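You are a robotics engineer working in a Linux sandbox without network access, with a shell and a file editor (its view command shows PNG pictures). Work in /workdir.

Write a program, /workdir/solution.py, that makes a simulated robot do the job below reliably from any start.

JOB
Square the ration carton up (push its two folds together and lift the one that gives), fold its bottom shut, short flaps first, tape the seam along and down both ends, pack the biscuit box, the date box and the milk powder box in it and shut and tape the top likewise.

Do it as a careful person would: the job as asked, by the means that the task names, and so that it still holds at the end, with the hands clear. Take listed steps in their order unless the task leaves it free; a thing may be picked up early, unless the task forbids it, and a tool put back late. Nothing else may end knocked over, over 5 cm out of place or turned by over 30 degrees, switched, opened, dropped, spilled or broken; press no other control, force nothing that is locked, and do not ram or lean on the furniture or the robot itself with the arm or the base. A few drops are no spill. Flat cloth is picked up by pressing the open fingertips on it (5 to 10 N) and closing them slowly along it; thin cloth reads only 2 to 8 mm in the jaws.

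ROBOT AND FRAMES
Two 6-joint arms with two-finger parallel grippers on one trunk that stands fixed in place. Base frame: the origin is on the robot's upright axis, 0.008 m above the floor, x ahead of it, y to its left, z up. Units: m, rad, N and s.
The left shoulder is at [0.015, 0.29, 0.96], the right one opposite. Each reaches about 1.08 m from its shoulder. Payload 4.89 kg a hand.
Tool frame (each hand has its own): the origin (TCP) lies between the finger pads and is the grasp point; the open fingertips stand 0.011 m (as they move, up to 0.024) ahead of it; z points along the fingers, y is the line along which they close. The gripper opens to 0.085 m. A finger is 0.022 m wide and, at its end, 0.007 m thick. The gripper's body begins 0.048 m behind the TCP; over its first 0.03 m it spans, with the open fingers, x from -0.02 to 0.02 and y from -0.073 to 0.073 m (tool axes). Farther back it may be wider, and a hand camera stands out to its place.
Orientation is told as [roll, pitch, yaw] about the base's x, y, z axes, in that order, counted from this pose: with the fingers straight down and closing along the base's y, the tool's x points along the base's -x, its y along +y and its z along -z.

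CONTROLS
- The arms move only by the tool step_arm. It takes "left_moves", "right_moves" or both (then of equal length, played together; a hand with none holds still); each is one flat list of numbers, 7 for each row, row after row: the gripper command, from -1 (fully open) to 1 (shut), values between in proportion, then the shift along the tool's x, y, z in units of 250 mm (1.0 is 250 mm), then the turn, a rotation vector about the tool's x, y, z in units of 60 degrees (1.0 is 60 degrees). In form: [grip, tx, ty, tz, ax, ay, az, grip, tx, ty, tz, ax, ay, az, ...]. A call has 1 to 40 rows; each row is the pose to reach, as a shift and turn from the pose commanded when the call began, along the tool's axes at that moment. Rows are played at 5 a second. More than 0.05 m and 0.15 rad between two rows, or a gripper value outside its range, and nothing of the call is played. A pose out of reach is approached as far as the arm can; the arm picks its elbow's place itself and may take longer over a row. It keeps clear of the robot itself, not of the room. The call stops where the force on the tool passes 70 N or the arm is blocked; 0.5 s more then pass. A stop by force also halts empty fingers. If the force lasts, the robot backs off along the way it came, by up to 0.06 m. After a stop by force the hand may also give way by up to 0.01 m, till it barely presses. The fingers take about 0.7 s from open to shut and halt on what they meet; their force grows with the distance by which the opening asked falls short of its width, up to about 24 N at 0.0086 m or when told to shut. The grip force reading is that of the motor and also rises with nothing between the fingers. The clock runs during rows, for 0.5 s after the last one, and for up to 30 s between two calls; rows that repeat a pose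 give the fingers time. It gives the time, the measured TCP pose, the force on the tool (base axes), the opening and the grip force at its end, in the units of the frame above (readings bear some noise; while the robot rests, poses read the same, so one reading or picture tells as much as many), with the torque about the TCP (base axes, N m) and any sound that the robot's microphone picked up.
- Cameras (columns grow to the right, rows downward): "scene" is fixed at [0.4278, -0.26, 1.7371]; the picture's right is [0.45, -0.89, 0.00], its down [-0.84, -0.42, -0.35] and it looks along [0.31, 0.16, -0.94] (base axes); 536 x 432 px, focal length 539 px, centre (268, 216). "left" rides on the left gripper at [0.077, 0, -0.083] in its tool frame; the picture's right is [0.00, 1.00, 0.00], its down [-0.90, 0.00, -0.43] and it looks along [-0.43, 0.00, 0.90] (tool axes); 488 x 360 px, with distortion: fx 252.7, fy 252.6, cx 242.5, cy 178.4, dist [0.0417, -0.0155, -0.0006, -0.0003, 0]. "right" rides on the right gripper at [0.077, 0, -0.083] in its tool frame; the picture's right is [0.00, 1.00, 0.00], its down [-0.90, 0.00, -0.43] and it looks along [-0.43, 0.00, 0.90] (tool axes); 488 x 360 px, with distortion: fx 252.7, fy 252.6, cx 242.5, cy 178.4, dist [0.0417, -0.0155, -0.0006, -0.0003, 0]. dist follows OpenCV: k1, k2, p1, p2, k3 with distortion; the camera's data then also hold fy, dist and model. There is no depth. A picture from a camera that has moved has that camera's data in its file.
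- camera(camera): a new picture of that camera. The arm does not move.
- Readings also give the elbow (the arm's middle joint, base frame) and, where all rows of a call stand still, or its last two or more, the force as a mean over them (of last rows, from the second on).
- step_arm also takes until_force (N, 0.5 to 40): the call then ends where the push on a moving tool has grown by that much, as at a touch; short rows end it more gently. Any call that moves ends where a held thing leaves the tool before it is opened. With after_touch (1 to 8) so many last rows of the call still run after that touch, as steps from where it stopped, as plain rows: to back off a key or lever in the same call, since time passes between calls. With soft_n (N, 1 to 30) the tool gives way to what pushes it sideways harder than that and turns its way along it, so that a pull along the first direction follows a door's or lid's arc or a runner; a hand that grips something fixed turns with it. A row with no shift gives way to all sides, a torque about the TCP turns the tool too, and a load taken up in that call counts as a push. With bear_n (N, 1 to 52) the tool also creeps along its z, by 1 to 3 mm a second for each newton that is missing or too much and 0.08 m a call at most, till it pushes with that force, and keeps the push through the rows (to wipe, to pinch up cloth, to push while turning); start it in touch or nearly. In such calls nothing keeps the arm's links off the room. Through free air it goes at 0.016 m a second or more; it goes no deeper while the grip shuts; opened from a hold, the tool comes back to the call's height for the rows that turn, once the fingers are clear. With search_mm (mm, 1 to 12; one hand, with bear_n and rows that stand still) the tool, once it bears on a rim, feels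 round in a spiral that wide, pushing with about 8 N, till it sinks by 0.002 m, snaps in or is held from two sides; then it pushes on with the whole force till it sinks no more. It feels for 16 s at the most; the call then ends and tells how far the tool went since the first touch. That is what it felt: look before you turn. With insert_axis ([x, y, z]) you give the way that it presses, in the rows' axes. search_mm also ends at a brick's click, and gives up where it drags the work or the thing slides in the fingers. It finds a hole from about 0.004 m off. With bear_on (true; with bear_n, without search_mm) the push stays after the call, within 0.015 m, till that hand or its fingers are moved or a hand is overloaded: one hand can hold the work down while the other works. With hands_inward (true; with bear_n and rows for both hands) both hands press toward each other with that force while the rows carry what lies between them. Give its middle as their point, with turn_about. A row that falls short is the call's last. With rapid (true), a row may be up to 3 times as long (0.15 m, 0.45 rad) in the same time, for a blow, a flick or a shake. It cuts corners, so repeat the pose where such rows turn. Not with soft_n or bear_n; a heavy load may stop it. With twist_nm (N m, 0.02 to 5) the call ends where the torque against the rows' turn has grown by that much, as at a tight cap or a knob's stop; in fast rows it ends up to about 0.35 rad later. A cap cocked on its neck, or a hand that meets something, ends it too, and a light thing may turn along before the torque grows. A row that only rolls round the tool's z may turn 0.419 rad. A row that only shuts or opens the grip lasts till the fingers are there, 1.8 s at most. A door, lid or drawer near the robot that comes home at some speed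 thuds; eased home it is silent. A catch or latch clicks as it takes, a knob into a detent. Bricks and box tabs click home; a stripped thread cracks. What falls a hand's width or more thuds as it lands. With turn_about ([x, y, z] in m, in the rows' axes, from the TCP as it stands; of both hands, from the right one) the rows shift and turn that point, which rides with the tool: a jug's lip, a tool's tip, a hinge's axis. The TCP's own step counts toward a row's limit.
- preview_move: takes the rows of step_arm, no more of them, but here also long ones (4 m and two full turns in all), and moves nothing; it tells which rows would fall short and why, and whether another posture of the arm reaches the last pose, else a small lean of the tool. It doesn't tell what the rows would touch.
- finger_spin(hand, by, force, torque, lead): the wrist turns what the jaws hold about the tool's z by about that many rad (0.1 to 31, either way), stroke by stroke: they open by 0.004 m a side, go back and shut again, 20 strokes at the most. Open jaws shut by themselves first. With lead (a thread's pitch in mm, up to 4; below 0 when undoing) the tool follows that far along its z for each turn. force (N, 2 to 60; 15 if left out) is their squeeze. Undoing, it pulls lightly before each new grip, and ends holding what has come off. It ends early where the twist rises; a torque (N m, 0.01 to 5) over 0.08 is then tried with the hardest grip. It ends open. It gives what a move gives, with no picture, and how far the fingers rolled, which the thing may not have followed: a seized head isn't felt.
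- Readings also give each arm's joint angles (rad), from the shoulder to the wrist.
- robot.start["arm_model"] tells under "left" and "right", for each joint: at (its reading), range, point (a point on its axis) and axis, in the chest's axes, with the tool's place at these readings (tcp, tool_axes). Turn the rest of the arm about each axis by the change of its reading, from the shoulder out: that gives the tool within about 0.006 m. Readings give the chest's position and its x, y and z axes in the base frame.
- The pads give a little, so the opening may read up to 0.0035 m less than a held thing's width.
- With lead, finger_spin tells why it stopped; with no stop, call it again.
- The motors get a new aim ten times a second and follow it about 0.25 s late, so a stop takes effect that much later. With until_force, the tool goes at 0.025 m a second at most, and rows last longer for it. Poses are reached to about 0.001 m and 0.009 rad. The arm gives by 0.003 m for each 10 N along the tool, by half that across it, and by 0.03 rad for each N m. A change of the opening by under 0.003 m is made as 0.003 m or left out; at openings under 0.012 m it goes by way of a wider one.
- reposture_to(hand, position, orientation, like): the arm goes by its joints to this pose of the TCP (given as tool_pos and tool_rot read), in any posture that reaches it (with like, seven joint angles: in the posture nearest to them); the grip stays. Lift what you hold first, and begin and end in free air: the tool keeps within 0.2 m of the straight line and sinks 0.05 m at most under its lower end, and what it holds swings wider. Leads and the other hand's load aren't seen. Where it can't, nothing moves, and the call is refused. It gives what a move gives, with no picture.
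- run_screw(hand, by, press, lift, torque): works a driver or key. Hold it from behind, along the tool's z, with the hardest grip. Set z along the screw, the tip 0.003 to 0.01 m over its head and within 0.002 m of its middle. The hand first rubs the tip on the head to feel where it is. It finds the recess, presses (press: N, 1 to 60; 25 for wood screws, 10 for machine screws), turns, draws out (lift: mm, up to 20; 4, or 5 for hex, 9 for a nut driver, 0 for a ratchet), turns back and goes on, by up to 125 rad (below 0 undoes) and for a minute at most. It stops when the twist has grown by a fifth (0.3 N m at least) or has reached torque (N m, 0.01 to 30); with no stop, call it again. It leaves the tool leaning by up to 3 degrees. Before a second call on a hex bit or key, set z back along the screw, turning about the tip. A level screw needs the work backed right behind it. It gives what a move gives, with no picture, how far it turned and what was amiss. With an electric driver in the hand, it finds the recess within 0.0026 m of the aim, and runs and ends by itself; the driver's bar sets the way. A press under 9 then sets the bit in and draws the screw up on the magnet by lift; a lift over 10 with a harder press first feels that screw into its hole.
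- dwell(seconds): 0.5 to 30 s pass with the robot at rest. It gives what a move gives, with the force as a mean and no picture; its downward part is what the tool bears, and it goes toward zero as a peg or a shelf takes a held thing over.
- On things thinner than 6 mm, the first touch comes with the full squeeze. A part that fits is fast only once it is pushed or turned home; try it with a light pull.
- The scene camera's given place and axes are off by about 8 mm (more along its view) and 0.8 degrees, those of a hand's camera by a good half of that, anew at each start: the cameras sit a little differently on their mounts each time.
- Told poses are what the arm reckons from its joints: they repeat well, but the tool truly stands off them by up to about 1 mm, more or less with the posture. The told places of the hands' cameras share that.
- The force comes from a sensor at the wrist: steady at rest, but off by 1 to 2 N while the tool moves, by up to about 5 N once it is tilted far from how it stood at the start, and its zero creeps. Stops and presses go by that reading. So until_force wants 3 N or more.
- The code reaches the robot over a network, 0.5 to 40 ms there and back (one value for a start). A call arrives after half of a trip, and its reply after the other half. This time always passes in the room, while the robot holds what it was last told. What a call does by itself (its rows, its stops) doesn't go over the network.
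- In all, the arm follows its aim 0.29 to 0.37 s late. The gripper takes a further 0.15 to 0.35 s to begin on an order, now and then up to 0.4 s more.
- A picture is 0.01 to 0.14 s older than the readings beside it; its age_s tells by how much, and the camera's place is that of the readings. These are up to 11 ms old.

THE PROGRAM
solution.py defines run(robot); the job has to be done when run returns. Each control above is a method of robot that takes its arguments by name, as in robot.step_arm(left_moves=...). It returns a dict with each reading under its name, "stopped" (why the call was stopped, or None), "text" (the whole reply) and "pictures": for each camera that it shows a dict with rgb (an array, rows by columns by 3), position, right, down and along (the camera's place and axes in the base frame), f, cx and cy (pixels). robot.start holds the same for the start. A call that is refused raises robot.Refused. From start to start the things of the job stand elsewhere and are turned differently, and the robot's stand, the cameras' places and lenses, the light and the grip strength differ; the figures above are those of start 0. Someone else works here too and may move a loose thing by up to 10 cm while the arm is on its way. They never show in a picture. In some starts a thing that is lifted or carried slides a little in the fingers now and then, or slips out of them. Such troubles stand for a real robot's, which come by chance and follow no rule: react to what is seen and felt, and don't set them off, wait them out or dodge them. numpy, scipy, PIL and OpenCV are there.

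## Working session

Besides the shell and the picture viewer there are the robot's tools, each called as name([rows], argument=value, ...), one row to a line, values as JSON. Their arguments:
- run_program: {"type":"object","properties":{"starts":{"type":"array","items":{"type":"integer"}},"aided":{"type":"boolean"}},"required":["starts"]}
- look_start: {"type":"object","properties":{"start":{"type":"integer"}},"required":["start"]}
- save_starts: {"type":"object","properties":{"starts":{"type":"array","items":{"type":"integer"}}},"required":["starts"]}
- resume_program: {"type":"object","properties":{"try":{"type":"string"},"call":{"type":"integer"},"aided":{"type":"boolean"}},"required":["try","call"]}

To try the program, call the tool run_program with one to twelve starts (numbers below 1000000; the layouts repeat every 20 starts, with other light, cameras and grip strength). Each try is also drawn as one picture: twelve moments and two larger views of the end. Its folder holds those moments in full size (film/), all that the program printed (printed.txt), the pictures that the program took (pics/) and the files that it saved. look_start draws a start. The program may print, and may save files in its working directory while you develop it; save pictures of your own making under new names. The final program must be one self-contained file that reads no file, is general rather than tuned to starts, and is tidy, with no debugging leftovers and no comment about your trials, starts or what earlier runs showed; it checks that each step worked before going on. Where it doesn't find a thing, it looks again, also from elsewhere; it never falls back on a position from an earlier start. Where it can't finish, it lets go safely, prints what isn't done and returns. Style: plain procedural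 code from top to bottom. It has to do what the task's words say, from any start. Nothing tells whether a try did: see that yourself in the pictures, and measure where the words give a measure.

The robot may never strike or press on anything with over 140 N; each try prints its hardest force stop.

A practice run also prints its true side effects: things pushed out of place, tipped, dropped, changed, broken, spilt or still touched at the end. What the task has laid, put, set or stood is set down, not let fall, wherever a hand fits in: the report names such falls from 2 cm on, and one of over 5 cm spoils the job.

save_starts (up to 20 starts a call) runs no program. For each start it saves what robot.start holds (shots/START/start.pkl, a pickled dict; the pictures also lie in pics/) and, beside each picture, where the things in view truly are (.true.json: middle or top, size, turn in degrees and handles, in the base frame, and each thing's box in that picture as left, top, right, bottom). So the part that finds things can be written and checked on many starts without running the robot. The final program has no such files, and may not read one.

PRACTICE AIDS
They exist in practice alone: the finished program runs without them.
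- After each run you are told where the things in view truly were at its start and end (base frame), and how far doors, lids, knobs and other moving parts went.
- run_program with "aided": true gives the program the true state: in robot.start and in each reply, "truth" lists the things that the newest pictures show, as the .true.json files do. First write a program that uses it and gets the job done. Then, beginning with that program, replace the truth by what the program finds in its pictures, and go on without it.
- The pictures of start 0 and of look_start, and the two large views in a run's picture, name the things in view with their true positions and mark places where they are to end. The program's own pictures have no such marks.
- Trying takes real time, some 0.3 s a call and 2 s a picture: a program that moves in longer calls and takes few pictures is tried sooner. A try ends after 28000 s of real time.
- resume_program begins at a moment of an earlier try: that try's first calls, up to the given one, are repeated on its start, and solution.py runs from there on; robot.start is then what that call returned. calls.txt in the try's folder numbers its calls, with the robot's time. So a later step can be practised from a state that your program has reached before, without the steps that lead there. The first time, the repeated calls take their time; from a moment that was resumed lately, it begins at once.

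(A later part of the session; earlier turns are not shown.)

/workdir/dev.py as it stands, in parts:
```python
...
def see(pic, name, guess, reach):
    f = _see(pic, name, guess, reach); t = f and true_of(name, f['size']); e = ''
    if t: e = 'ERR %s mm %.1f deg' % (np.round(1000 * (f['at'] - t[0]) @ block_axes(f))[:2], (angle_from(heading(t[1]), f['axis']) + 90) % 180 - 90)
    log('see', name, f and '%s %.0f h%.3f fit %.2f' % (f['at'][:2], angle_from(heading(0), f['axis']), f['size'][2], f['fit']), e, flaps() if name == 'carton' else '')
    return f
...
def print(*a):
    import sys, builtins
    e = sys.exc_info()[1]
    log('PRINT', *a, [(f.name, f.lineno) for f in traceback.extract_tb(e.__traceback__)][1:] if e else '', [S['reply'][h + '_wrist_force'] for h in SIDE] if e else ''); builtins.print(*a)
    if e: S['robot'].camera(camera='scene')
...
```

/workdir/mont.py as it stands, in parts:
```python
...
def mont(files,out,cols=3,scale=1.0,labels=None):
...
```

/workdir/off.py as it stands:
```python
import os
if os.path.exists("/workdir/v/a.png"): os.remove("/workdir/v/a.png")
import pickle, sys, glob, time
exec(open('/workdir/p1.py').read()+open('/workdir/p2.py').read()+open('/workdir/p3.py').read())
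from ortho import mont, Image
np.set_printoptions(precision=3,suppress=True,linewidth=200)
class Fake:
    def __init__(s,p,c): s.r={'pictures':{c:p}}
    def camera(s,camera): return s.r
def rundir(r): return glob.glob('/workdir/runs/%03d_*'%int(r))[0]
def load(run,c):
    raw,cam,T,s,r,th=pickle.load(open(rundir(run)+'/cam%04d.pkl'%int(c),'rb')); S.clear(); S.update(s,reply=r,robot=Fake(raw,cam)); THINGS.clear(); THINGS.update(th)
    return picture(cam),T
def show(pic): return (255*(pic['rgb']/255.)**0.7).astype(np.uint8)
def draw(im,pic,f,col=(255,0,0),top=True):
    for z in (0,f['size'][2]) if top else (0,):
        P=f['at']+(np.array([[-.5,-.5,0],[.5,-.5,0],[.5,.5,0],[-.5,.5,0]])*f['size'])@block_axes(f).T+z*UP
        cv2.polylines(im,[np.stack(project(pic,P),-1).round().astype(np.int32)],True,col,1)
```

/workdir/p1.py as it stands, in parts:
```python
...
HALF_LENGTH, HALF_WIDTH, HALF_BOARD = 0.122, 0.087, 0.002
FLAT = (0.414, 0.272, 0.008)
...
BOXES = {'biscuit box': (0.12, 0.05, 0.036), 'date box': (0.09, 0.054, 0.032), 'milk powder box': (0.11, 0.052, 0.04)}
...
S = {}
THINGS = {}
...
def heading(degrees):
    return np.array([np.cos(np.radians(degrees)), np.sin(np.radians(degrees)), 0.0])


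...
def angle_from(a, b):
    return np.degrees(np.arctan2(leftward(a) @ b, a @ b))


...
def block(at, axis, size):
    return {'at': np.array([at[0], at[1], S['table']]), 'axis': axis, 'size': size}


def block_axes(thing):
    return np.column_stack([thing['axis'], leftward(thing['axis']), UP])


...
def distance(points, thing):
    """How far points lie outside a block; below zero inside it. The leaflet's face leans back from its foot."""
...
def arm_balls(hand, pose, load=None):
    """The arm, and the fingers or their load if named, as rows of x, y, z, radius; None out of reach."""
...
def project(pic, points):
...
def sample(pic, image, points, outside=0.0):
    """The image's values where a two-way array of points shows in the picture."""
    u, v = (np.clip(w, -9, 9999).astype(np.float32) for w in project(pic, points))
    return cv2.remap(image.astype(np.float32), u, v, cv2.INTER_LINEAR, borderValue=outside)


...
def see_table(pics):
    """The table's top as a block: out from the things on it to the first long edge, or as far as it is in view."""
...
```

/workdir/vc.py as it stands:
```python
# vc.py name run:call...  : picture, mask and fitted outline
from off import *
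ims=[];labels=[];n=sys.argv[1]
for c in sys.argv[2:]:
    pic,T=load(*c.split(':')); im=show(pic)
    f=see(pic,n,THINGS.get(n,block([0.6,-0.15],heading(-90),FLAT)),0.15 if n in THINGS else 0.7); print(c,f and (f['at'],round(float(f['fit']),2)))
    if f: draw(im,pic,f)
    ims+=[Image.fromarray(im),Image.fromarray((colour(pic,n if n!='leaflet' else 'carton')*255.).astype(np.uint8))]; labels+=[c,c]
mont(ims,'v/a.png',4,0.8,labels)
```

```bash
cd /workdir && cut -c1-220 runs/042_start5/log.txt
```

```text
   0 === step 0 survey t=0
   4 see carton [ 0.473 -0.205] -86 h0.008 fit 0.74 ERR [  0. -10.] mm 1.5 deg 
   4 see leaflet [ 0.809 -0.081] -82 h0.265 fit 0.83  
   4 see tape gun [ 0.537 -0.467] 3 h0.058 fit 0.74  
   4 see biscuit box [0.422 0.235] -172 h0.036 fit 0.81 ERR [13.  1.] mm 0.0 deg 
   4 see date box [0.367 0.086] -104 h0.032 fit 0.83 ERR [ 4. -8.] mm 0.0 deg 
   4 see milk powder box [0.58  0.183] -134 h0.040 fit 0.73 ERR [10. -5.] mm 0.5 deg 
   7 === step 1 calibrate t=18
   9 see milk powder box [0.588 0.187] -136 h0.040 fit 0.84 ERR [ 2. -2.] mm -0.5 deg 
  11 see milk powder box [0.59 0.19] -136 h0.040 fit 0.84 ERR [-1. -3.] mm -0.5 deg 
  13 see milk powder box [0.592 0.184] -135 h0.040 fit 0.83 ERR [1. 3.] mm 0.0 deg 
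  15 see milk powder box [0.59 0.19] -135 h0.040 fit 0.84 ERR [-1. -3.] mm 0.0 deg 
  15 === step 2 calibrate t=42
  18 see date box [0.375 0.088] -105 h0.032 fit 0.84 ERR [ 1. -1.] mm -1.0 deg 
  20 see date box [0.375 0.088] -104 h0.032 fit 0.84 ERR [ 1. -1.] mm 0.5 deg 
  22 see date box [0.377 0.09 ] -104 h0.032 fit 0.84 ERR [-3.  1.] mm 0.0 deg 
  24 see date box [0.375 0.088] -104 h0.032 fit 0.84 ERR [ 1. -1.] mm 0.0 deg 
  24 table 0.7297 [0.73] {'left': array([-2. ,  2.5, -0.6]), 'right': array([-0.6,  1.9, -0.2])}
  24 === step 3 push_folds_together t=71
  26 see carton [ 0.481 -0.204] -88 h0.008 fit 0.70 ERR [ 0. -2.] mm 0.5 deg bw=178 lw=2
  26 site [ 0.521 -0.144] -88 off 0.072
  26 site [ 0.47 -0.01] 170 off 0.107
  29 see date box [0.375 0.089] -104 h0.032 fit 0.84 ERR [-1. -1.] mm -0.5 deg 
  31 see date box [0.376 0.089] -104 h0.032 fit 0.82 ERR [-1. -0.] mm 0.0 deg 
  34 grip {'left': np.float64(0.051)} [(0.0536, 6.5)]
  39 grip {'left': np.float64(0.063)} [(0.0632, 0.0)]
  42 see milk powder box [0.591 0.187] -135 h0.040 fit 0.84 ERR [ 0. -0.] mm 0.0 deg 
  44 see milk powder box [0.592 0.189] 44 h0.040 fit 0.83 ERR [2. 1.] mm -0.5 deg 
  47 grip {'left': np.float64(0.048999999999999995)} [(0.0512, 5.3)]
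  52 grip {'left': np.float64(0.061)} [(0.0612, 0.0)]
  56 see carton [ 0.481 -0.204] -87 h0.008 fit 0.56 ERR [ 2. -2.] mm 0.6 deg bw=178 lw=2 rw=2
  61 press left 9.6/10 went 11.1 calls 4 [ 0.476 -0.063  0.761]
  63 press right 10.2/10 went 6.8 calls 2 [ 0.487 -0.345  0.765]
  68 see carton [ 0.517 -0.147] -88 h0.008 fit 0.77  bw=178 lw=2
  68 site [ 0.517 -0.127] -88 off 0.020
  68 site [ 0.47 -0.01] 170 off 0.107
  71 see carton [ 0.518 -0.147] -87 h0.008 fit 0.59 ERR [ 2. -1.] mm 0.9 deg bw=178 lw=2 rw=2
  76 press left 9.7/10 went 11.2 calls 4 [ 0.513 -0.007  0.761]
  79 press right 10.1/10 went 7.3 calls 3 [ 0.521 -0.289  0.764]
  84 see carton [ 0.518 -0.127] -88 h0.008 fit 0.76  bw=178 lw=2
  84 site [ 0.518 -0.127] -88 off 0.000
  84 site [ 0.47 -0.01] 170 off 0.107
  87 see carton [ 0.518 -0.127] -87 h0.008 fit 0.60 ERR [ 1. -1.] mm 0.9 deg bw=178 lw=2 rw=2
  93 press left+right 32.3/32 went 15.0 calls 3 [0.51  0.088 0.754] [ 0.528 -0.343  0.754]
  96 STOP stopped in row 11 (left hand): the held thing left the tool; the commanded pose is now the measured one
  97 === step 4 set_creases t=237
 105 press left 12.7/12 went 12.9 calls 4 [ 0.387 -0.099  0.756]
 111 see carton [ 0.518 -0.079] -86 h0.177 fit 0.75 ERR [17. -2.] mm 0.9 deg bw=103 lw=77 rw=77
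 113 see carton [ 0.518 -0.08 ] -86 h0.177 fit 0.76 ERR [19. -2.] mm 0.9 deg bw=103 lw=77 rw=77
 121 see carton [ 0.516 -0.029] -86 h0.177 fit 0.76 ERR [-5. -1.] mm 0.7 deg bw=86 lw=94 rw=94
 124 === step 5 tip_carton t=345
 127 see carton [ 0.516 -0.029] -86 h0.177 fit 0.78 ERR [-5. -1.] mm 1.2 deg bw=86 lw=94 rw=94
 127 see carton [0.513 0.012] -86 h0.271 fit 0.47 ERR [-47.  -1.] mm 0.7 deg bw=86 lw=94 rw=94
 134 press left+right 8.7/10 went 9.4 calls 3 [0.501 0.114 0.824] [ 0.521 -0.173  0.825]
 144 see carton [0.496 0.008] -86 h0.177 fit 0.38 ERR [-38.  69.] mm 1.0 deg bw=89 lw=91 rw=91
 144 see carton [ 0.514 -0.029] -86 h0.271 fit 0.69 ERR [ 1. -2.] mm 0.2 deg bw=89 lw=91 rw=91
 144 === step 6 shut_flaps t=408
 146 see carton [ 0.515 -0.029] -86 h0.271 fit 0.68 ERR [ 1. -1.] mm 1.2 deg bw=89 lw=91 rw=91
 151 grip {'left': 0.012, 'right': 0.012} [(0.0116, 0.1), (0.0116, 0.0)]
 152 grip {'left': 0.0, 'right': 0.0} [(0.0036, 25.9), (0.0036, 25.9)]
 157 grip {'left': 0.04, 'right': 0.04} [(0.04, 0.1), (0.04, 0.0)]
 162 see carton [ 0.468 -0.01 ] 170 h0.271 fit 0.70 ERR [2. 0.] mm 0.9 deg bw=90 lw=90 rw=90
 174 grip {'left': 0.012} [(0.0123, 0.1)]
 175 grip {'left': 0.0} [(0.0036, 25.8)]
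 181 grip {'left': 0.015} [(0.0148, 0.1)]
 188 press right 10.5/10 went 6.1 calls 5 [ 0.491 -0.053  0.945]
 197 press left 23.1/24 went 8.1 calls 3 [ 0.417 -0.003  0.941]
 197 === step 7 tape_seam t=520
 200 see tape gun [ 0.548 -0.478] 17 h0.058 fit 0.83 ERR [1. 1.] mm 1.4 deg 
 202 see tape gun [ 0.55  -0.479] 17 h0.058 fit 0.58 ERR [ 2. -1.] mm 1.2 deg 
 205 grip {'right': 0.0} [(0.022, 29.8)]
 209 press left 22.8/24 went 0.0 calls 0 [ 0.417 -0.003  0.941]
 222    ['heard: rip'] [4.2, 0.5, -5.1]
 222 press right 5.0/6 went 17.7 calls 12 [ 0.642 -0.043  1.057]
 223    ['heard: rip'] [3.7, 0.4, -5.2]
 224 press right 5.7/6 went 0.5 calls 1 [ 0.642 -0.042  1.079]
 225    ['heard: rip'] [3.8, -0.3, -6.4]
 226 press right 5.3/6 went 0.4 calls 1 [ 0.641 -0.042  1.101]
 226 taped (-0.124, -0.052) (-0.124, -0.008) rip rip rip calls 17
 234    ['heard: rip'] [1.0, 0.5, 1.8]
 234 press right 6.5/6 went 11.2 calls 6 [ 0.627 -0.04   1.119]
 235    ['heard: rip'] [0.7, 0.4, 1.8]
 235 press right 6.5/6 went 0.0 calls 0 [ 0.606 -0.037  1.119]
 236    ['heard: rip'] [0.6, 0.1, 1.4]
 236 press right 6.1/6 went 0.0 calls 0 [ 0.587 -0.033  1.119]
 237    ['heard: rip'] [0.7, 0.7, 2.8]
 240 press right 6.7/6 went 0.6 calls 3 [ 0.567 -0.03   1.119]
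 241    ['heard: rip'] [0.9, 0.6, 2.6]
 245 press right 6.0/6 went -0.4 calls 4 [ 0.547 -0.027  1.119]
 246    ['heard: rip'] [0.8, 1.0, 1.7]
 246 press right 6.4/6 went 0.0 calls 0 [ 0.526 -0.024  1.119]
 246 taped (-0.112, 0) (-0.01, 0) rip rip rip rip rip rip calls 19
 247 STOP stopped in row 5 (left hand): the held thing left the tool; the commanded pose is now the measured one
 255 press left 23.7/24 went 16.2 calls 4 [0.452 0.07  0.942]
 261 press right 5.0/6 went 10.3 calls 5 [ 0.527 -0.022  1.12 ]
 262    ['heard: rip'] [0.9, 0.5, 1.0]
 262 press right 6.2/6 went 0.0 calls 0 [ 0.506 -0.019  1.12 ]
 263    ['heard: rip'] [0.9, 0.2, 2.5]
 271 press right 6.6/6 went -0.2 calls 8 [ 0.486 -0.017  1.119]
 272    ['heard: rip'] [0.5, 0.5, 2.5]
 277 press right 7.0/6 went -0.2 calls 5 [ 0.466 -0.013  1.12 ]
 278    ['heard: rip'] [1.3, 0.4, 2.8]
 279 press right 5.0/6 went -0.7 calls 1 [ 0.446 -0.01   1.119]
 280    ['heard: rip'] [0.6, 0.7, -1.6]
 281 press right 6.5/6 went 0.8 calls 1 [ 0.426 -0.006  1.12 ]
 282    ['heard: rip'] [0.9, 0.6, 2.4]
 286 press right 6.9/6 went 0.3 calls 4 [ 0.406 -0.003  1.119]
 286 taped (-0.01, 0) (0.112, 0) rip rip rip rip rip rip calls 31
 292    ['heard: rip'] [-4.4, 1.5, -5.5]
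 292 press right 5.0/6 went 5.4 calls 3 [0.193 0.033 1.047]
 293    ['heard: rip'] [-5.1, 2.1, -5.5]
 293 press right 5.8/6 went 0.0 calls 0 [0.193 0.032 1.026]
 294    ['heard: rip'] [-4.5, 2.0, -4.1]
 294 press right 5.2/6 went 0.0 calls 0 [0.193 0.033 1.004]
 294 taped (0.124, -0.008) (0.124, -0.052) rip rip rip calls 6
 295    ['heard: snap'] [-0.4, 1.5, -6.3]
 296 STOP stopped in row 4 (left hand): the held thing left the tool; the commanded pose is now the measured one
 301 grip {'right': 0.055} [(0.0549, 0.1)]
 311 === step 8 tip_carton t=726
 313 see carton [ 0.463 -0.005] 172 h0.189 fit 0.82 ERR [ 1. -0.] mm 1.0 deg bbf=90 btf=2 bw=88 fbf=90 lbf=90 lw=92 rbf=90 rw=92
 313 see carton [0.466 0.017] 172 h0.247 fit 0.54  bbf=90 btf=2 bw=88 fbf=90 lbf=90 lw=92 rbf=90 rw=92
 320 press left+right 10.0/10 went 9.9 calls 4 [0.473 0.103 0.871] [ 0.442 -0.112  0.871]
 330 see carton [0.445 0.004] 172 h0.189 fit 0.48  bbf=90 bw=88 fbf=90 lbf=90 lw=92
 330 see carton [0.424 0.006] 172 h0.247 fit 0.81  bbf=90 bw=88 fbf=90 lbf=90 lw=92
 330 === step 9 tip_carton t=781
 332 see carton [0.424 0.006] 172 h0.247 fit 0.81  bbf=90 bw=88 fbf=90 lbf=90 lw=92
 332 see carton [0.445 0.001] 172 h0.187 fit 0.46  bbf=90 bw=88 fbf=90 lbf=90 lw=92
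 340 press left+right 10.9/10 went 10.7 calls 4 [0.477 0.109 0.86 ] [ 0.444 -0.106  0.86 ]
 348 see carton [0.468 0.022] 172 h0.247 fit 0.45  bbf=90 bw=88 fbf=90 lbf=90 lw=92 rbf=90 rw=92
 348 see carton [0.467 0.   ] 172 h0.187 fit 0.70 ERR [-0.  1.] mm 0.5 deg bbf=90 bw=88 fbf=90 lbf=90 lw=92 rbf=90 rw=92
 348 === step 10 bring_to_site t=834
 350 see carton [ 0.465 -0.   ] 172 h0.187 fit 0.69 ERR [1. 1.] mm -0.5 deg bbf=90 bw=88 fbf=90 lbf=90 lw=92 rbf=90 rw=92
 350 === step 11 pack t=836
 353 see carton [0.465 0.   ] 172 h0.187 fit 0.69 ERR [1. 1.] mm 0.5 deg bbf=90 bw=88 fbf=90 lbf=90 lw=92 rbf=90 rw=92
 354 see biscuit box None  
 356 see biscuit box [0.434 0.239] -172 h0.036 fit 0.84 ERR [ 1. -1.] mm 0.5 deg 
 358 see biscuit box [0.435 0.239] 8 h0.036 fit 0.83 ERR [0. 1.] mm -0.5 deg 
 361 grip {'left': np.float64(0.047)} [(0.0491, 5.7)]
 363 STOP stopped in row 8 (left hand): the held thing left the tool; the commanded pose is now the measured one
 363    ['heard: thud'] [0.5, 0.1, -0.1]
 363 PRINT Trying again, since the biscuit box slipped out of the fingers [('pack', 1205), ('set_box_down', 871), ('go', 362), ('play', 264)] [[-0.1, -0.9, 0.4], [0.5, 0.1, -0.1]]
 365 grip {'left': 0.058800000000000005} [(0.0588, 0.0)]
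 368 see carton [0.465 0.002] 172 h0.187 fit 0.69 ERR [ 1. -0.] mm 0.0 deg bbf=90 bw=88 fbf=90 lbf=90 lw=92 rbf=90 rw=92
 369 see biscuit box None  
 371 see biscuit box [0.434 0.238] 9 h0.036 fit 0.83 ERR [-2. -0.] mm 1.0 deg 
 373 see biscuit box [0.436 0.24 ] 8 h0.036 fit 0.83 ERR [0. 2.] mm 0.0 deg 
 376 grip {'left': np.float64(0.047)} [(0.0491, 4.8)]
 382 grip {'left': np.float64(0.059)} [(0.0588, 0.1)]
 385 see carton [0.465 0.   ] 172 h0.187 fit 0.70 ERR [1. 1.] mm 0.0 deg bbf=90 bw=88 fbf=90 lbf=90 lw=92 rbf=90 rw=92
 386 see biscuit box None  
 388 see biscuit box None  
 391 see biscuit box None  
 393 see biscuit box None  
 395 see biscuit box None  
 398 see biscuit box [0.88  0.559] -85 h0.036 fit 0.54 ERR [-538.  425.] mm 13.0 deg 
 401 see biscuit box None  
 403 see biscuit box None  
 405 see biscuit box None  
 408 see biscuit box [0.931 0.657] -85 h0.036 fit 0.54 ERR [-632.  484.] mm 13.0 deg 
 411 see biscuit box None  
 414 see biscuit box None  
 416 see biscuit box None  
 418 see biscuit box [0.932 0.657] -85 h0.036 fit 0.53 ERR [-626.  490.] mm 13.5 deg 
 420 see biscuit box None  
 422 see biscuit box None  
 424 see biscuit box None  
 426 see biscuit box [0.934 0.658] -86 h0.036 fit 0.53 ERR [-640.  476.] mm 12.0 deg 
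 426 PRINT Trying again, since the biscuit box cannot be made out from above [('pack', 1204), ('pick_box', 850), ('look_at', 756)] [[-0.2, -0.4, -0.4], [-0.1, 0.1, -0.3]]
 430 see carton [0.465 0.   ] 172 h0.187 fit 0.70 ERR [1. 1.] mm 0.0 deg bbf=90 bw=88 fbf=90 lbf=90 lw=92 rbf=90 rw=92
 431 see biscuit box None  
 435 see biscuit box None  
 438 see biscuit box None  
 440 see biscuit box None  
 442 see biscuit box [0.933 0.658] -86 h0.036 fit 0.53 ERR [-640.  475.] mm 12.0 deg 
 445 see biscuit box None  
 448 see biscuit box None  
 450 see biscuit box None  
 452 see biscuit box [0.934 0.658] -86 h0.036 fit 0.53 ERR [-640.  476.] mm 12.0 deg 
 455 see biscuit box None  
 458 see biscuit box None  
 460 see biscuit box [0.885 0.632] -80 h0.036 fit 0.40 ERR [-574.  482.] mm 17.5 deg 
 463 see biscuit box None  
 466 see biscuit box None  
 468 see biscuit box [0.884 0.635] -81 h0.036 fit 0.41 ERR [-581.  477.] mm 17.0 deg 
 468 PRINT Trying again, since the biscuit box cannot be made out from above [('pack', 1204), ('pick_box', 850), ('look_at', 756)] [[0.0, -0.7, -0.5], [0.4, 0.6, -0.4]]
 471 see carton [0.465 0.   ] 172 h0.187 fit 0.70 ERR [1. 1.] mm 0.5 deg bbf=90 bw=88 fbf=90 lbf=90 lw=92 rbf=90 rw=92
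 472 see biscuit box None  
 476 see biscuit box None  
 479 see biscuit box None  
 481 see biscuit box None  
 483 see biscuit box [0.932 0.658] -87 h0.036 fit 0.53 ERR [-649.  463.] mm 11.0 deg 
 486 see biscuit box None  
 489 see biscuit box None  
 491 see biscuit box None  
 493 see biscuit box [0.932 0.658] -85 h0.036 fit 0.53 ERR [-632.  485.] mm 13.0 deg 
 496 see biscuit box None  
 499 see biscuit box None  
 501 see biscuit box [0.884 0.634] -83 h0.036 fit 0.42 ERR [-597.  456.] mm 15.0 deg 
 504 see biscuit box None  
 507 see biscuit box None  
 509 see biscuit box [0.874 0.635] -95 h0.036 fit 0.40 ERR [-679.  312.] mm 3.0 deg 
 509 PRINT Stopped, since the biscuit box cannot be made out from above. Not done: packing the biscuit box, packing the date box, packing the milk powder box, shutting the top, taping the top. [('attempt', 1321), ('attem
```

```bash
cd /workdir && ls runs/042_start0/pics | tail -12; ls runs/042_start0/film; cat mont.py; python3 vc.py 'biscuit box' 2>/dev/null; sed -i "s#def rundir(r): .*#def rundir(r): return glob.glob('/workdir/runs/%03d_start%s'%(int(str(r).split('.')[0]), str(r).split('.')[1] if '.' in str(r) else '*'))[0]#" off.py; python3 vc.py 'biscuit box' 42.5:386 42.5:398
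```

```text
145_right.json
145_right.png
148_right.json
148_right.png
177_right.json
177_right.png
179_right.json
179_right.png
183_scene.json
183_scene.png
186_scene.json
186_scene.png
00_0s.png
01_17s.png
02_47s.png
03_72s.png
04_94s.png
05_107s.png
06_139s.png
07_169s.png
08_217s.png
09_259s.png
10_343s.png
11_365s.png
import sys
from PIL import Image, ImageDraw
def mont(files,out,cols=3,scale=1.0,labels=None):
    ims=[Image.open(f).convert('RGB') if isinstance(f,str) else f.convert('RGB') for f in files]
    w=max(i.size[0] for i in ims);h=max(i.size[1] for i in ims)
    w=int(w*scale);h=int(h*scale)
    rows=(len(ims)+cols-1)//cols
    M=Image.new('RGB',(w*cols,h*rows))
    for k,i in enumerate(ims):
        i=i.resize((int(i.size[0]*scale),int(i.size[1]*scale)),Image.LANCZOS)
        d=ImageDraw.Draw(i); d.text((3,3),labels[k] if labels else (files[k][-28:] if isinstance(files[k],str) else str(k)),fill=(255,255,0))
        M.paste(i,((k%cols)*w,(k//cols)*h))
    M.save(out)
if __name__=='__main__':
    mont(sys.argv[4:],sys.argv[1],int(sys.argv[2]),float(sys.argv[3]))
42.5:386 None
42.5:398 None
```

View /workdir/v/a.png

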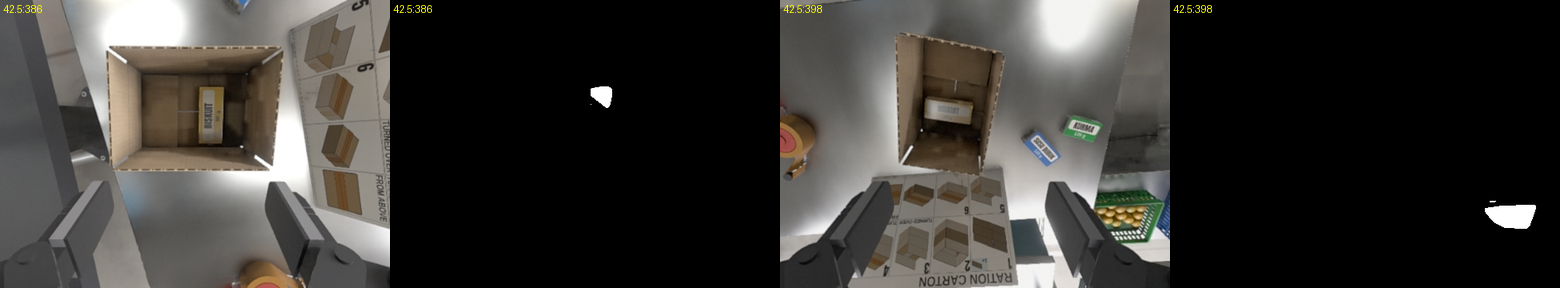

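View /workdir/runs/042_start0/film.png

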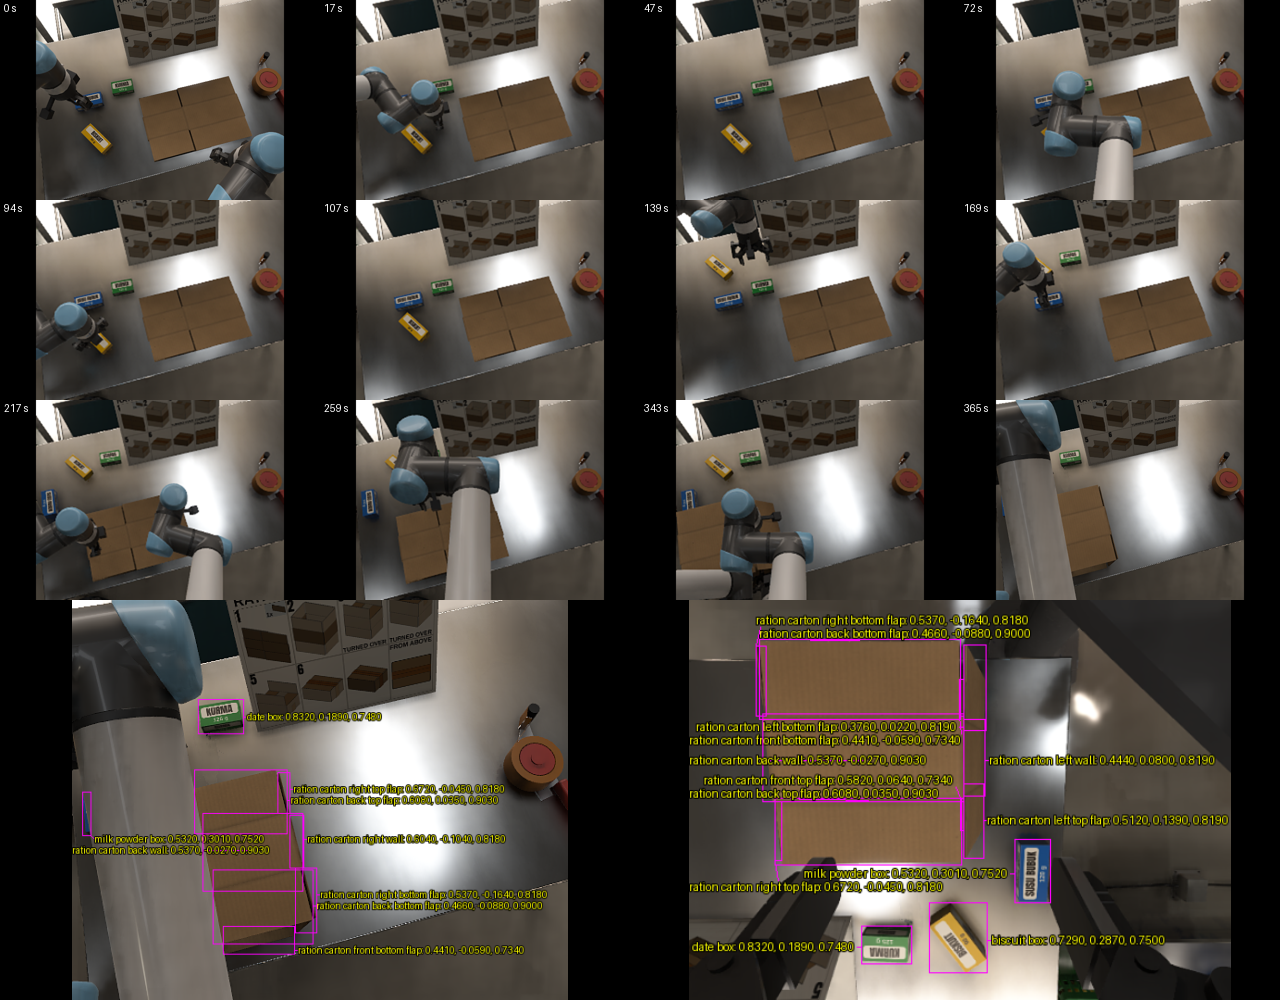

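```bash
cd /workdir && cat > t13.py <<'E'
from off import *
pic,T=load('42.0',144)
flat=S['flat']
a=arm_balls('left',S['left'])
for ang in (60,90,126):
    tube=block(flat['at']-HALF_WIDTH*flat['axis']+0.174*np.cos(np.radians(ang))*flat['axis'],flat['axis'],(0.248,0.268,0.177*np.sin(np.radians(ang))))
    print(ang,np.round(distance(a[:,:3],tube)-a[:,3],3)[12:])
print(((a[:,:3]-flat['at'])@block_axes(flat))[12:])
print(S['reply']['left_wrist_force'], S['zero'])
print({k:(v.get('now'),v['centre']) for k,v in T.items()})
ims=[Image.fromarray(show(pic))]
for c in (146,):
    pic,T=load('42.0',c); ims.append(Image.fromarray(show(pic)))
mont(ims+['runs/042_start0/film/10_343s.png'],'v/a.png',3,1)
E
python3 t13.py; sed -n 136,150p runs/042_start0/calls.txt | cut -c1-200
```

```text
60 [0.191 0.143 0.097 0.053 0.016 0.009 0.032 0.071 0.116 0.143 0.111 0.081 0.054 0.028 0.013 0.013 0.013 0.013 0.089]
90 [ 0.137  0.098  0.062  0.027 -0.005 -0.014  0.017  0.062  0.109  0.138  0.108  0.081  0.054  0.028  0.013  0.013  0.013  0.013  0.089]
126 [0.168 0.132 0.096 0.06  0.026 0.019 0.039 0.076 0.119 0.148 0.115 0.085 0.059 0.034 0.065 0.036 0.015 0.013 0.093]
[[-0.243 -0.134  0.353]
 [-0.21  -0.139  0.317]
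 [-0.178 -0.144  0.281]
 [-0.145 -0.149  0.244]
 [-0.113 -0.154  0.208]
 [-0.111 -0.141  0.208]
 [-0.118 -0.189  0.208]
 [-0.125 -0.238  0.208]
 [-0.133 -0.286  0.208]
 [-0.035 -0.315  0.207]
 [-0.035 -0.288  0.18 ]
 [-0.035 -0.261  0.154]
 [-0.035 -0.234  0.127]
 [-0.035 -0.208  0.1  ]
 [ 0.015 -0.169  0.061]
 [-0.018 -0.169  0.061]
 [-0.052 -0.169  0.061]
 [-0.085 -0.169  0.061]
 [-0.035 -0.243  0.026]]
[0.0, 0.7, 12.4] {'left': array([-0.7, -0.5,  0.8]), 'right': array([ 0.4,  0.7, -0.2])}
136 310.7 s step_arm
137 311.5 s step_arm
138 313.4 s step_arm
139 322.0 s step_arm
140 342.5 s dwell
141 347.1 s step_arm
142 348.4 s step_arm
143 354.0 s step_arm
144 354.0 s camera
145 355.4 s step_arm
146 355.4 s camera
147 357.1 s step_arm
148 358.4 s step_arm
149 360.0 s step_arm
150 360.0 s cameraTraceback (most recent call last):
  File "/workdir/t13.py", line 10, in <module>
    print({k:(v.get('now'),v['centre']) for k,v in T.items()})
                           ~^^^^^^^^^^
KeyError: 'centre'
```

View /workdir/v/a.png

```text
The path /workdir/v/a.png does not exist. Please provide a valid path.
```

```bash
cd /workdir && cat > t14.py <<'E'
from off import *
ims=[]
for r,c,(x0,y0) in (('42.5',386,(200,80)),('42.5',398,(150,80)),('42.5',356,(180,120))):
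    pic,T=load(r,c); s=np.s_[y0:y0+130,x0:x0+130]
    t=pic['tint'][s]
    ims+=[Image.fromarray(show(pic)[s]),Image.fromarray((128+t[...,0]*200).clip(0,255).astype(np.uint8)),Image.fromarray((128+t[...,1]*200).clip(0,255).astype(np.uint8))]
    if c==386:
        print(S['cast']); print(np.round(pic['tint'][105:185:6,244:290:4,0],2)); print(np.round(pic['tint'][105:185:6,244:290:4,1],2))
mont(ims,'v/a.png',3,2.5)
E
python3 t14.py
```

```text
{'scene': array([0.019, 0.022], dtype=float32), 'left': array([0.023, 0.04 ], dtype=float32), 'right': array([0.052, 0.044], dtype=float32)}
[[0.21 0.2  0.2  0.2  0.19 0.16 0.15 0.17 0.2  0.19 0.19 0.2 ]
 [0.26 0.28 0.23 0.19 0.18 0.19 0.23 0.23 0.23 0.21 0.21 0.23]
 [0.25 0.3  0.2  0.05 0.05 0.04 0.14 0.23 0.23 0.16 0.1  0.2 ]
 [0.28 0.27 0.21 0.05 0.05 0.05 0.15 0.24 0.23 0.22 0.1  0.14]
 [0.28 0.23 0.2  0.06 0.04 0.05 0.14 0.23 0.22 0.22 0.17 0.15]
 [0.27 0.26 0.21 0.05 0.04 0.05 0.15 0.22 0.2  0.2  0.13 0.15]
 [0.23 0.21 0.2  0.05 0.03 0.04 0.16 0.18 0.18 0.21 0.14 0.16]
 [0.29 0.23 0.21 0.05 0.02 0.03 0.15 0.14 0.17 0.2  0.15 0.16]
 [0.29 0.23 0.21 0.06 0.04 0.04 0.15 0.18 0.16 0.18 0.18 0.17]
 [0.32 0.23 0.2  0.05 0.03 0.04 0.15 0.18 0.13 0.17 0.17 0.16]
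 [0.3  0.2  0.18 0.06 0.05 0.06 0.13 0.15 0.1  0.13 0.17 0.17]
 [0.32 0.27 0.18 0.09 0.09 0.08 0.15 0.16 0.12 0.1  0.11 0.14]
 [0.29 0.28 0.23 0.21 0.21 0.2  0.21 0.21 0.19 0.13 0.07 0.13]
 [0.28 0.24 0.24 0.19 0.2  0.14 0.14 0.13 0.13 0.15 0.15 0.16]]
[[0.31 0.29 0.29 0.26 0.28 0.27 0.28 0.28 0.27 0.28 0.22 0.17]
 [0.37 0.62 0.75 0.58 0.53 0.56 0.76 0.83 0.81 0.42 0.17 0.18]
 [0.38 0.72 0.63 0.09 0.08 0.1  0.38 0.88 0.79 0.39 0.1  0.17]
 [0.38 0.51 0.6  0.09 0.08 0.09 0.39 0.83 0.71 0.4  0.1  0.15]
 [0.37 0.51 0.59 0.11 0.07 0.08 0.38 0.77 0.62 0.35 0.22 0.28]
 [0.37 0.6  0.57 0.08 0.07 0.08 0.39 0.64 0.53 0.2  0.23 0.28]
 [0.26 0.43 0.54 0.08 0.04 0.06 0.39 0.46 0.42 0.21 0.24 0.3 ]
 [0.41 0.47 0.55 0.07 0.04 0.06 0.32 0.25 0.36 0.23 0.26 0.3 ]
 [0.39 0.53 0.53 0.07 0.04 0.06 0.3  0.37 0.29 0.23 0.26 0.28]
 [0.37 0.48 0.51 0.07 0.04 0.06 0.27 0.35 0.23 0.2  0.12 0.21]
 [0.42 0.41 0.39 0.09 0.07 0.07 0.21 0.23 0.1  0.09 0.05 0.1 ]
 [0.37 0.43 0.31 0.1  0.1  0.11 0.19 0.19 0.13 0.04 0.09 0.06]
 [0.35 0.49 0.49 0.41 0.37 0.32 0.33 0.38 0.31 0.08 0.11 0.03]
 [0.28 0.29 0.25 0.25 0.21 0.17 0.18 0.22 0.22 0.22 0.2  0.14]]
```

View /workdir/v/a.png

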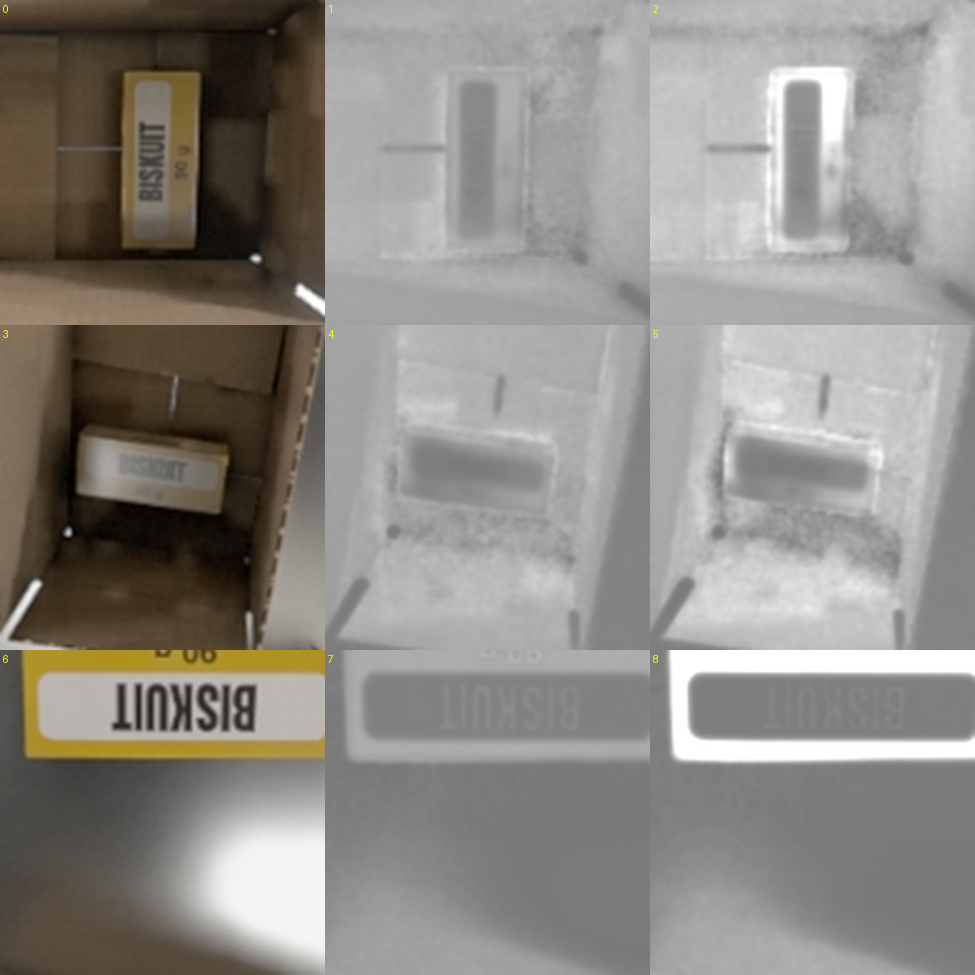

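```bash
cd /workdir && cat > t15.py <<'E'
# table estimate from survey pictures of runs
from off import *
from ortho import mont
ims=[];labels=[]
def ortho(pics,cell=0.004):
    P=np.array([0.65,0,S['table']])+np.arange(0.65,-0.6,-cell)[:,None,None]*heading(0)+np.arange(1.0,-1.1,-cell)[None,:,None]*heading(90)
    im=np.zeros(P.shape)
    for p in pics:
        m=sample(p,np.ones_like(p['light']),P)>0.99
        if 'dist' in p: m&=project(p,P)[1]<360
        im[m]=sample(p,show(p),P)[m]
    return im.astype(np.uint8)
def px(P,cell=0.004): return np.stack([(1.0-P[...,1])/cell,(1.3-P[...,0])/cell],-1).round().astype(np.int32)
def rect(im,f,col):
    P=f['at']+(np.array([[-.5,-.5,0],[.5,-.5,0],[.5,.5,0],[-.5,.5,0]])*f['size'])@block_axes(f).T; cv2.polylines(im,[px(P)],True,col,1)
def survey_pics(r):
    pics=[load(r,c)[0] for c in (2,3,4)]
    ahead = block([0.6, -0.15], heading(-90), FLAT)
    for name in ('carton', 'leaflet', 'tape gun', *BOXES): THINGS[name] = see(pics[0], name, ahead, 0.7)
    return pics
if __name__=='__main__':
  for r in sys.argv[1:]:
    pics=survey_pics(r)
    miss=[n for n in THINGS if not THINGS[n]]
    for n in miss: del THINGS[n]
    t=see_table(pics); print(r,miss,t['at'],angle_from(heading(0),t['axis']),t['size'])
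    im=ortho([pics[1],pics[2],pics[0]]); rect(im,t,(0,255,0))
    for f in THINGS.values(): rect(im,f,(255,0,0))
    ims.append(Image.fromarray(im)); labels.append(r)
  mont(ims,'v/a.png',min(3,len(ims)),1,labels)
E
python3 t15.py 42.11 42.13 42.5; grep -E "site" runs/042_start13/log.txt | head -3
```

```text
42.11 [] [ 0.776 -0.299  0.74 ] -122.60000000000001 (np.float64(1.2374241935419565), np.float64(0.668843934493214), 1.0)
42.13 [] [ 0.552 -0.265  0.74 ] -96.3 (np.float64(1.2430817551378106), np.float64(0.6127132225324399), 1.0)
42.5 [] [ 0.588 -0.185  0.74 ] -82.89999999999998 (np.float64(1.2507171846091056), np.float64(0.6596207421812568), 1.0)
  27 site [0.481 0.055] -112 off 0.345
  27 site [ 0.45 -0.05] 140 off 0.183
 107 site [0.481 0.055] -112 off 0.345
```

View /workdir/v/a.png

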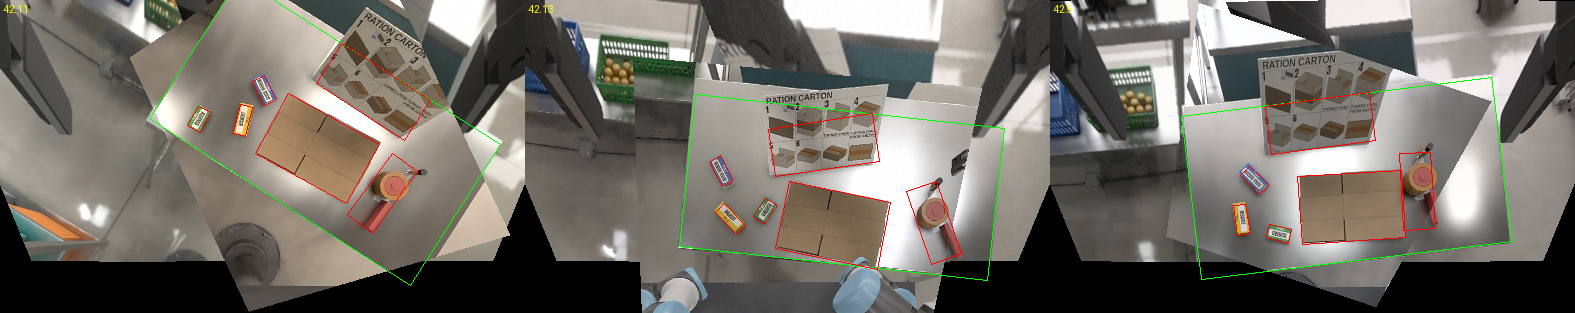

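```bash
cd /workdir && cat t12.py; ls v/things* | wc -l; ls shots/0 shots/0/pics; python3 mont.py v/a.png 5 0.6 $(for i in $(seq 0 19); do echo shots/$i/pics/*scene.png; done)
```

```text
import pickle, time, sys
exec(open('p1.py').read()+open('p2.py').read())
np.set_printoptions(precision=3,suppress=True,linewidth=200)
def rooms(f,poses):
    fx=obstacles('carton',*BOXES)
    return np.array([(room('left',l,None,fx),room('right',r,ld,fx),arms_apart(arm_balls('left',l),arm_balls('right',r,ld))) for l,r,ld in poses(f)])
for s in map(int,sys.argv[1:]):
    T,tb=pickle.load(open(f'v/things{s}.pkl','rb')); THINGS.clear(); THINGS.update(T); S.update({'table':0.74,'table top':tb,'load':{}})
    if 'tape gun' not in T: THINGS['tape gun']=block([0.47,-0.66],heading(19),GUN_SIZE)
    t0=time.time(); o=[]
    for wish,poses in ((T['carton'],squaring_poses),(block([0.53,0.03],heading(160),BOTTOM_OPEN),closing_poses)):
        try:
            f=find_site(wish,poses); o.append('%s %4.0f off %.2f room %s cl %.3f'%(f['at'][:2],angle_from(heading(0),f['axis']),offset(f,wish),rooms(f,poses).min(0),clearance(f,[])))
        except RuntimeError as e: o.append('none')
    print('%2d'%s,T['carton']['at'][:2],' | '.join(o),'%.0fs'%(time.time()-t0))
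    if s==16: print(rooms(block([0.53,0.03],heading(162),BOTTOM_OPEN),closing_poses).T)
20
shots/0:
pics
start.pkl

shots/0/pics:
000_left.json
000_left.png
000_left.true.json
000_right.json
000_right.png
000_right.true.json
000_scene.json
000_scene.png
000_scene.true.json
```

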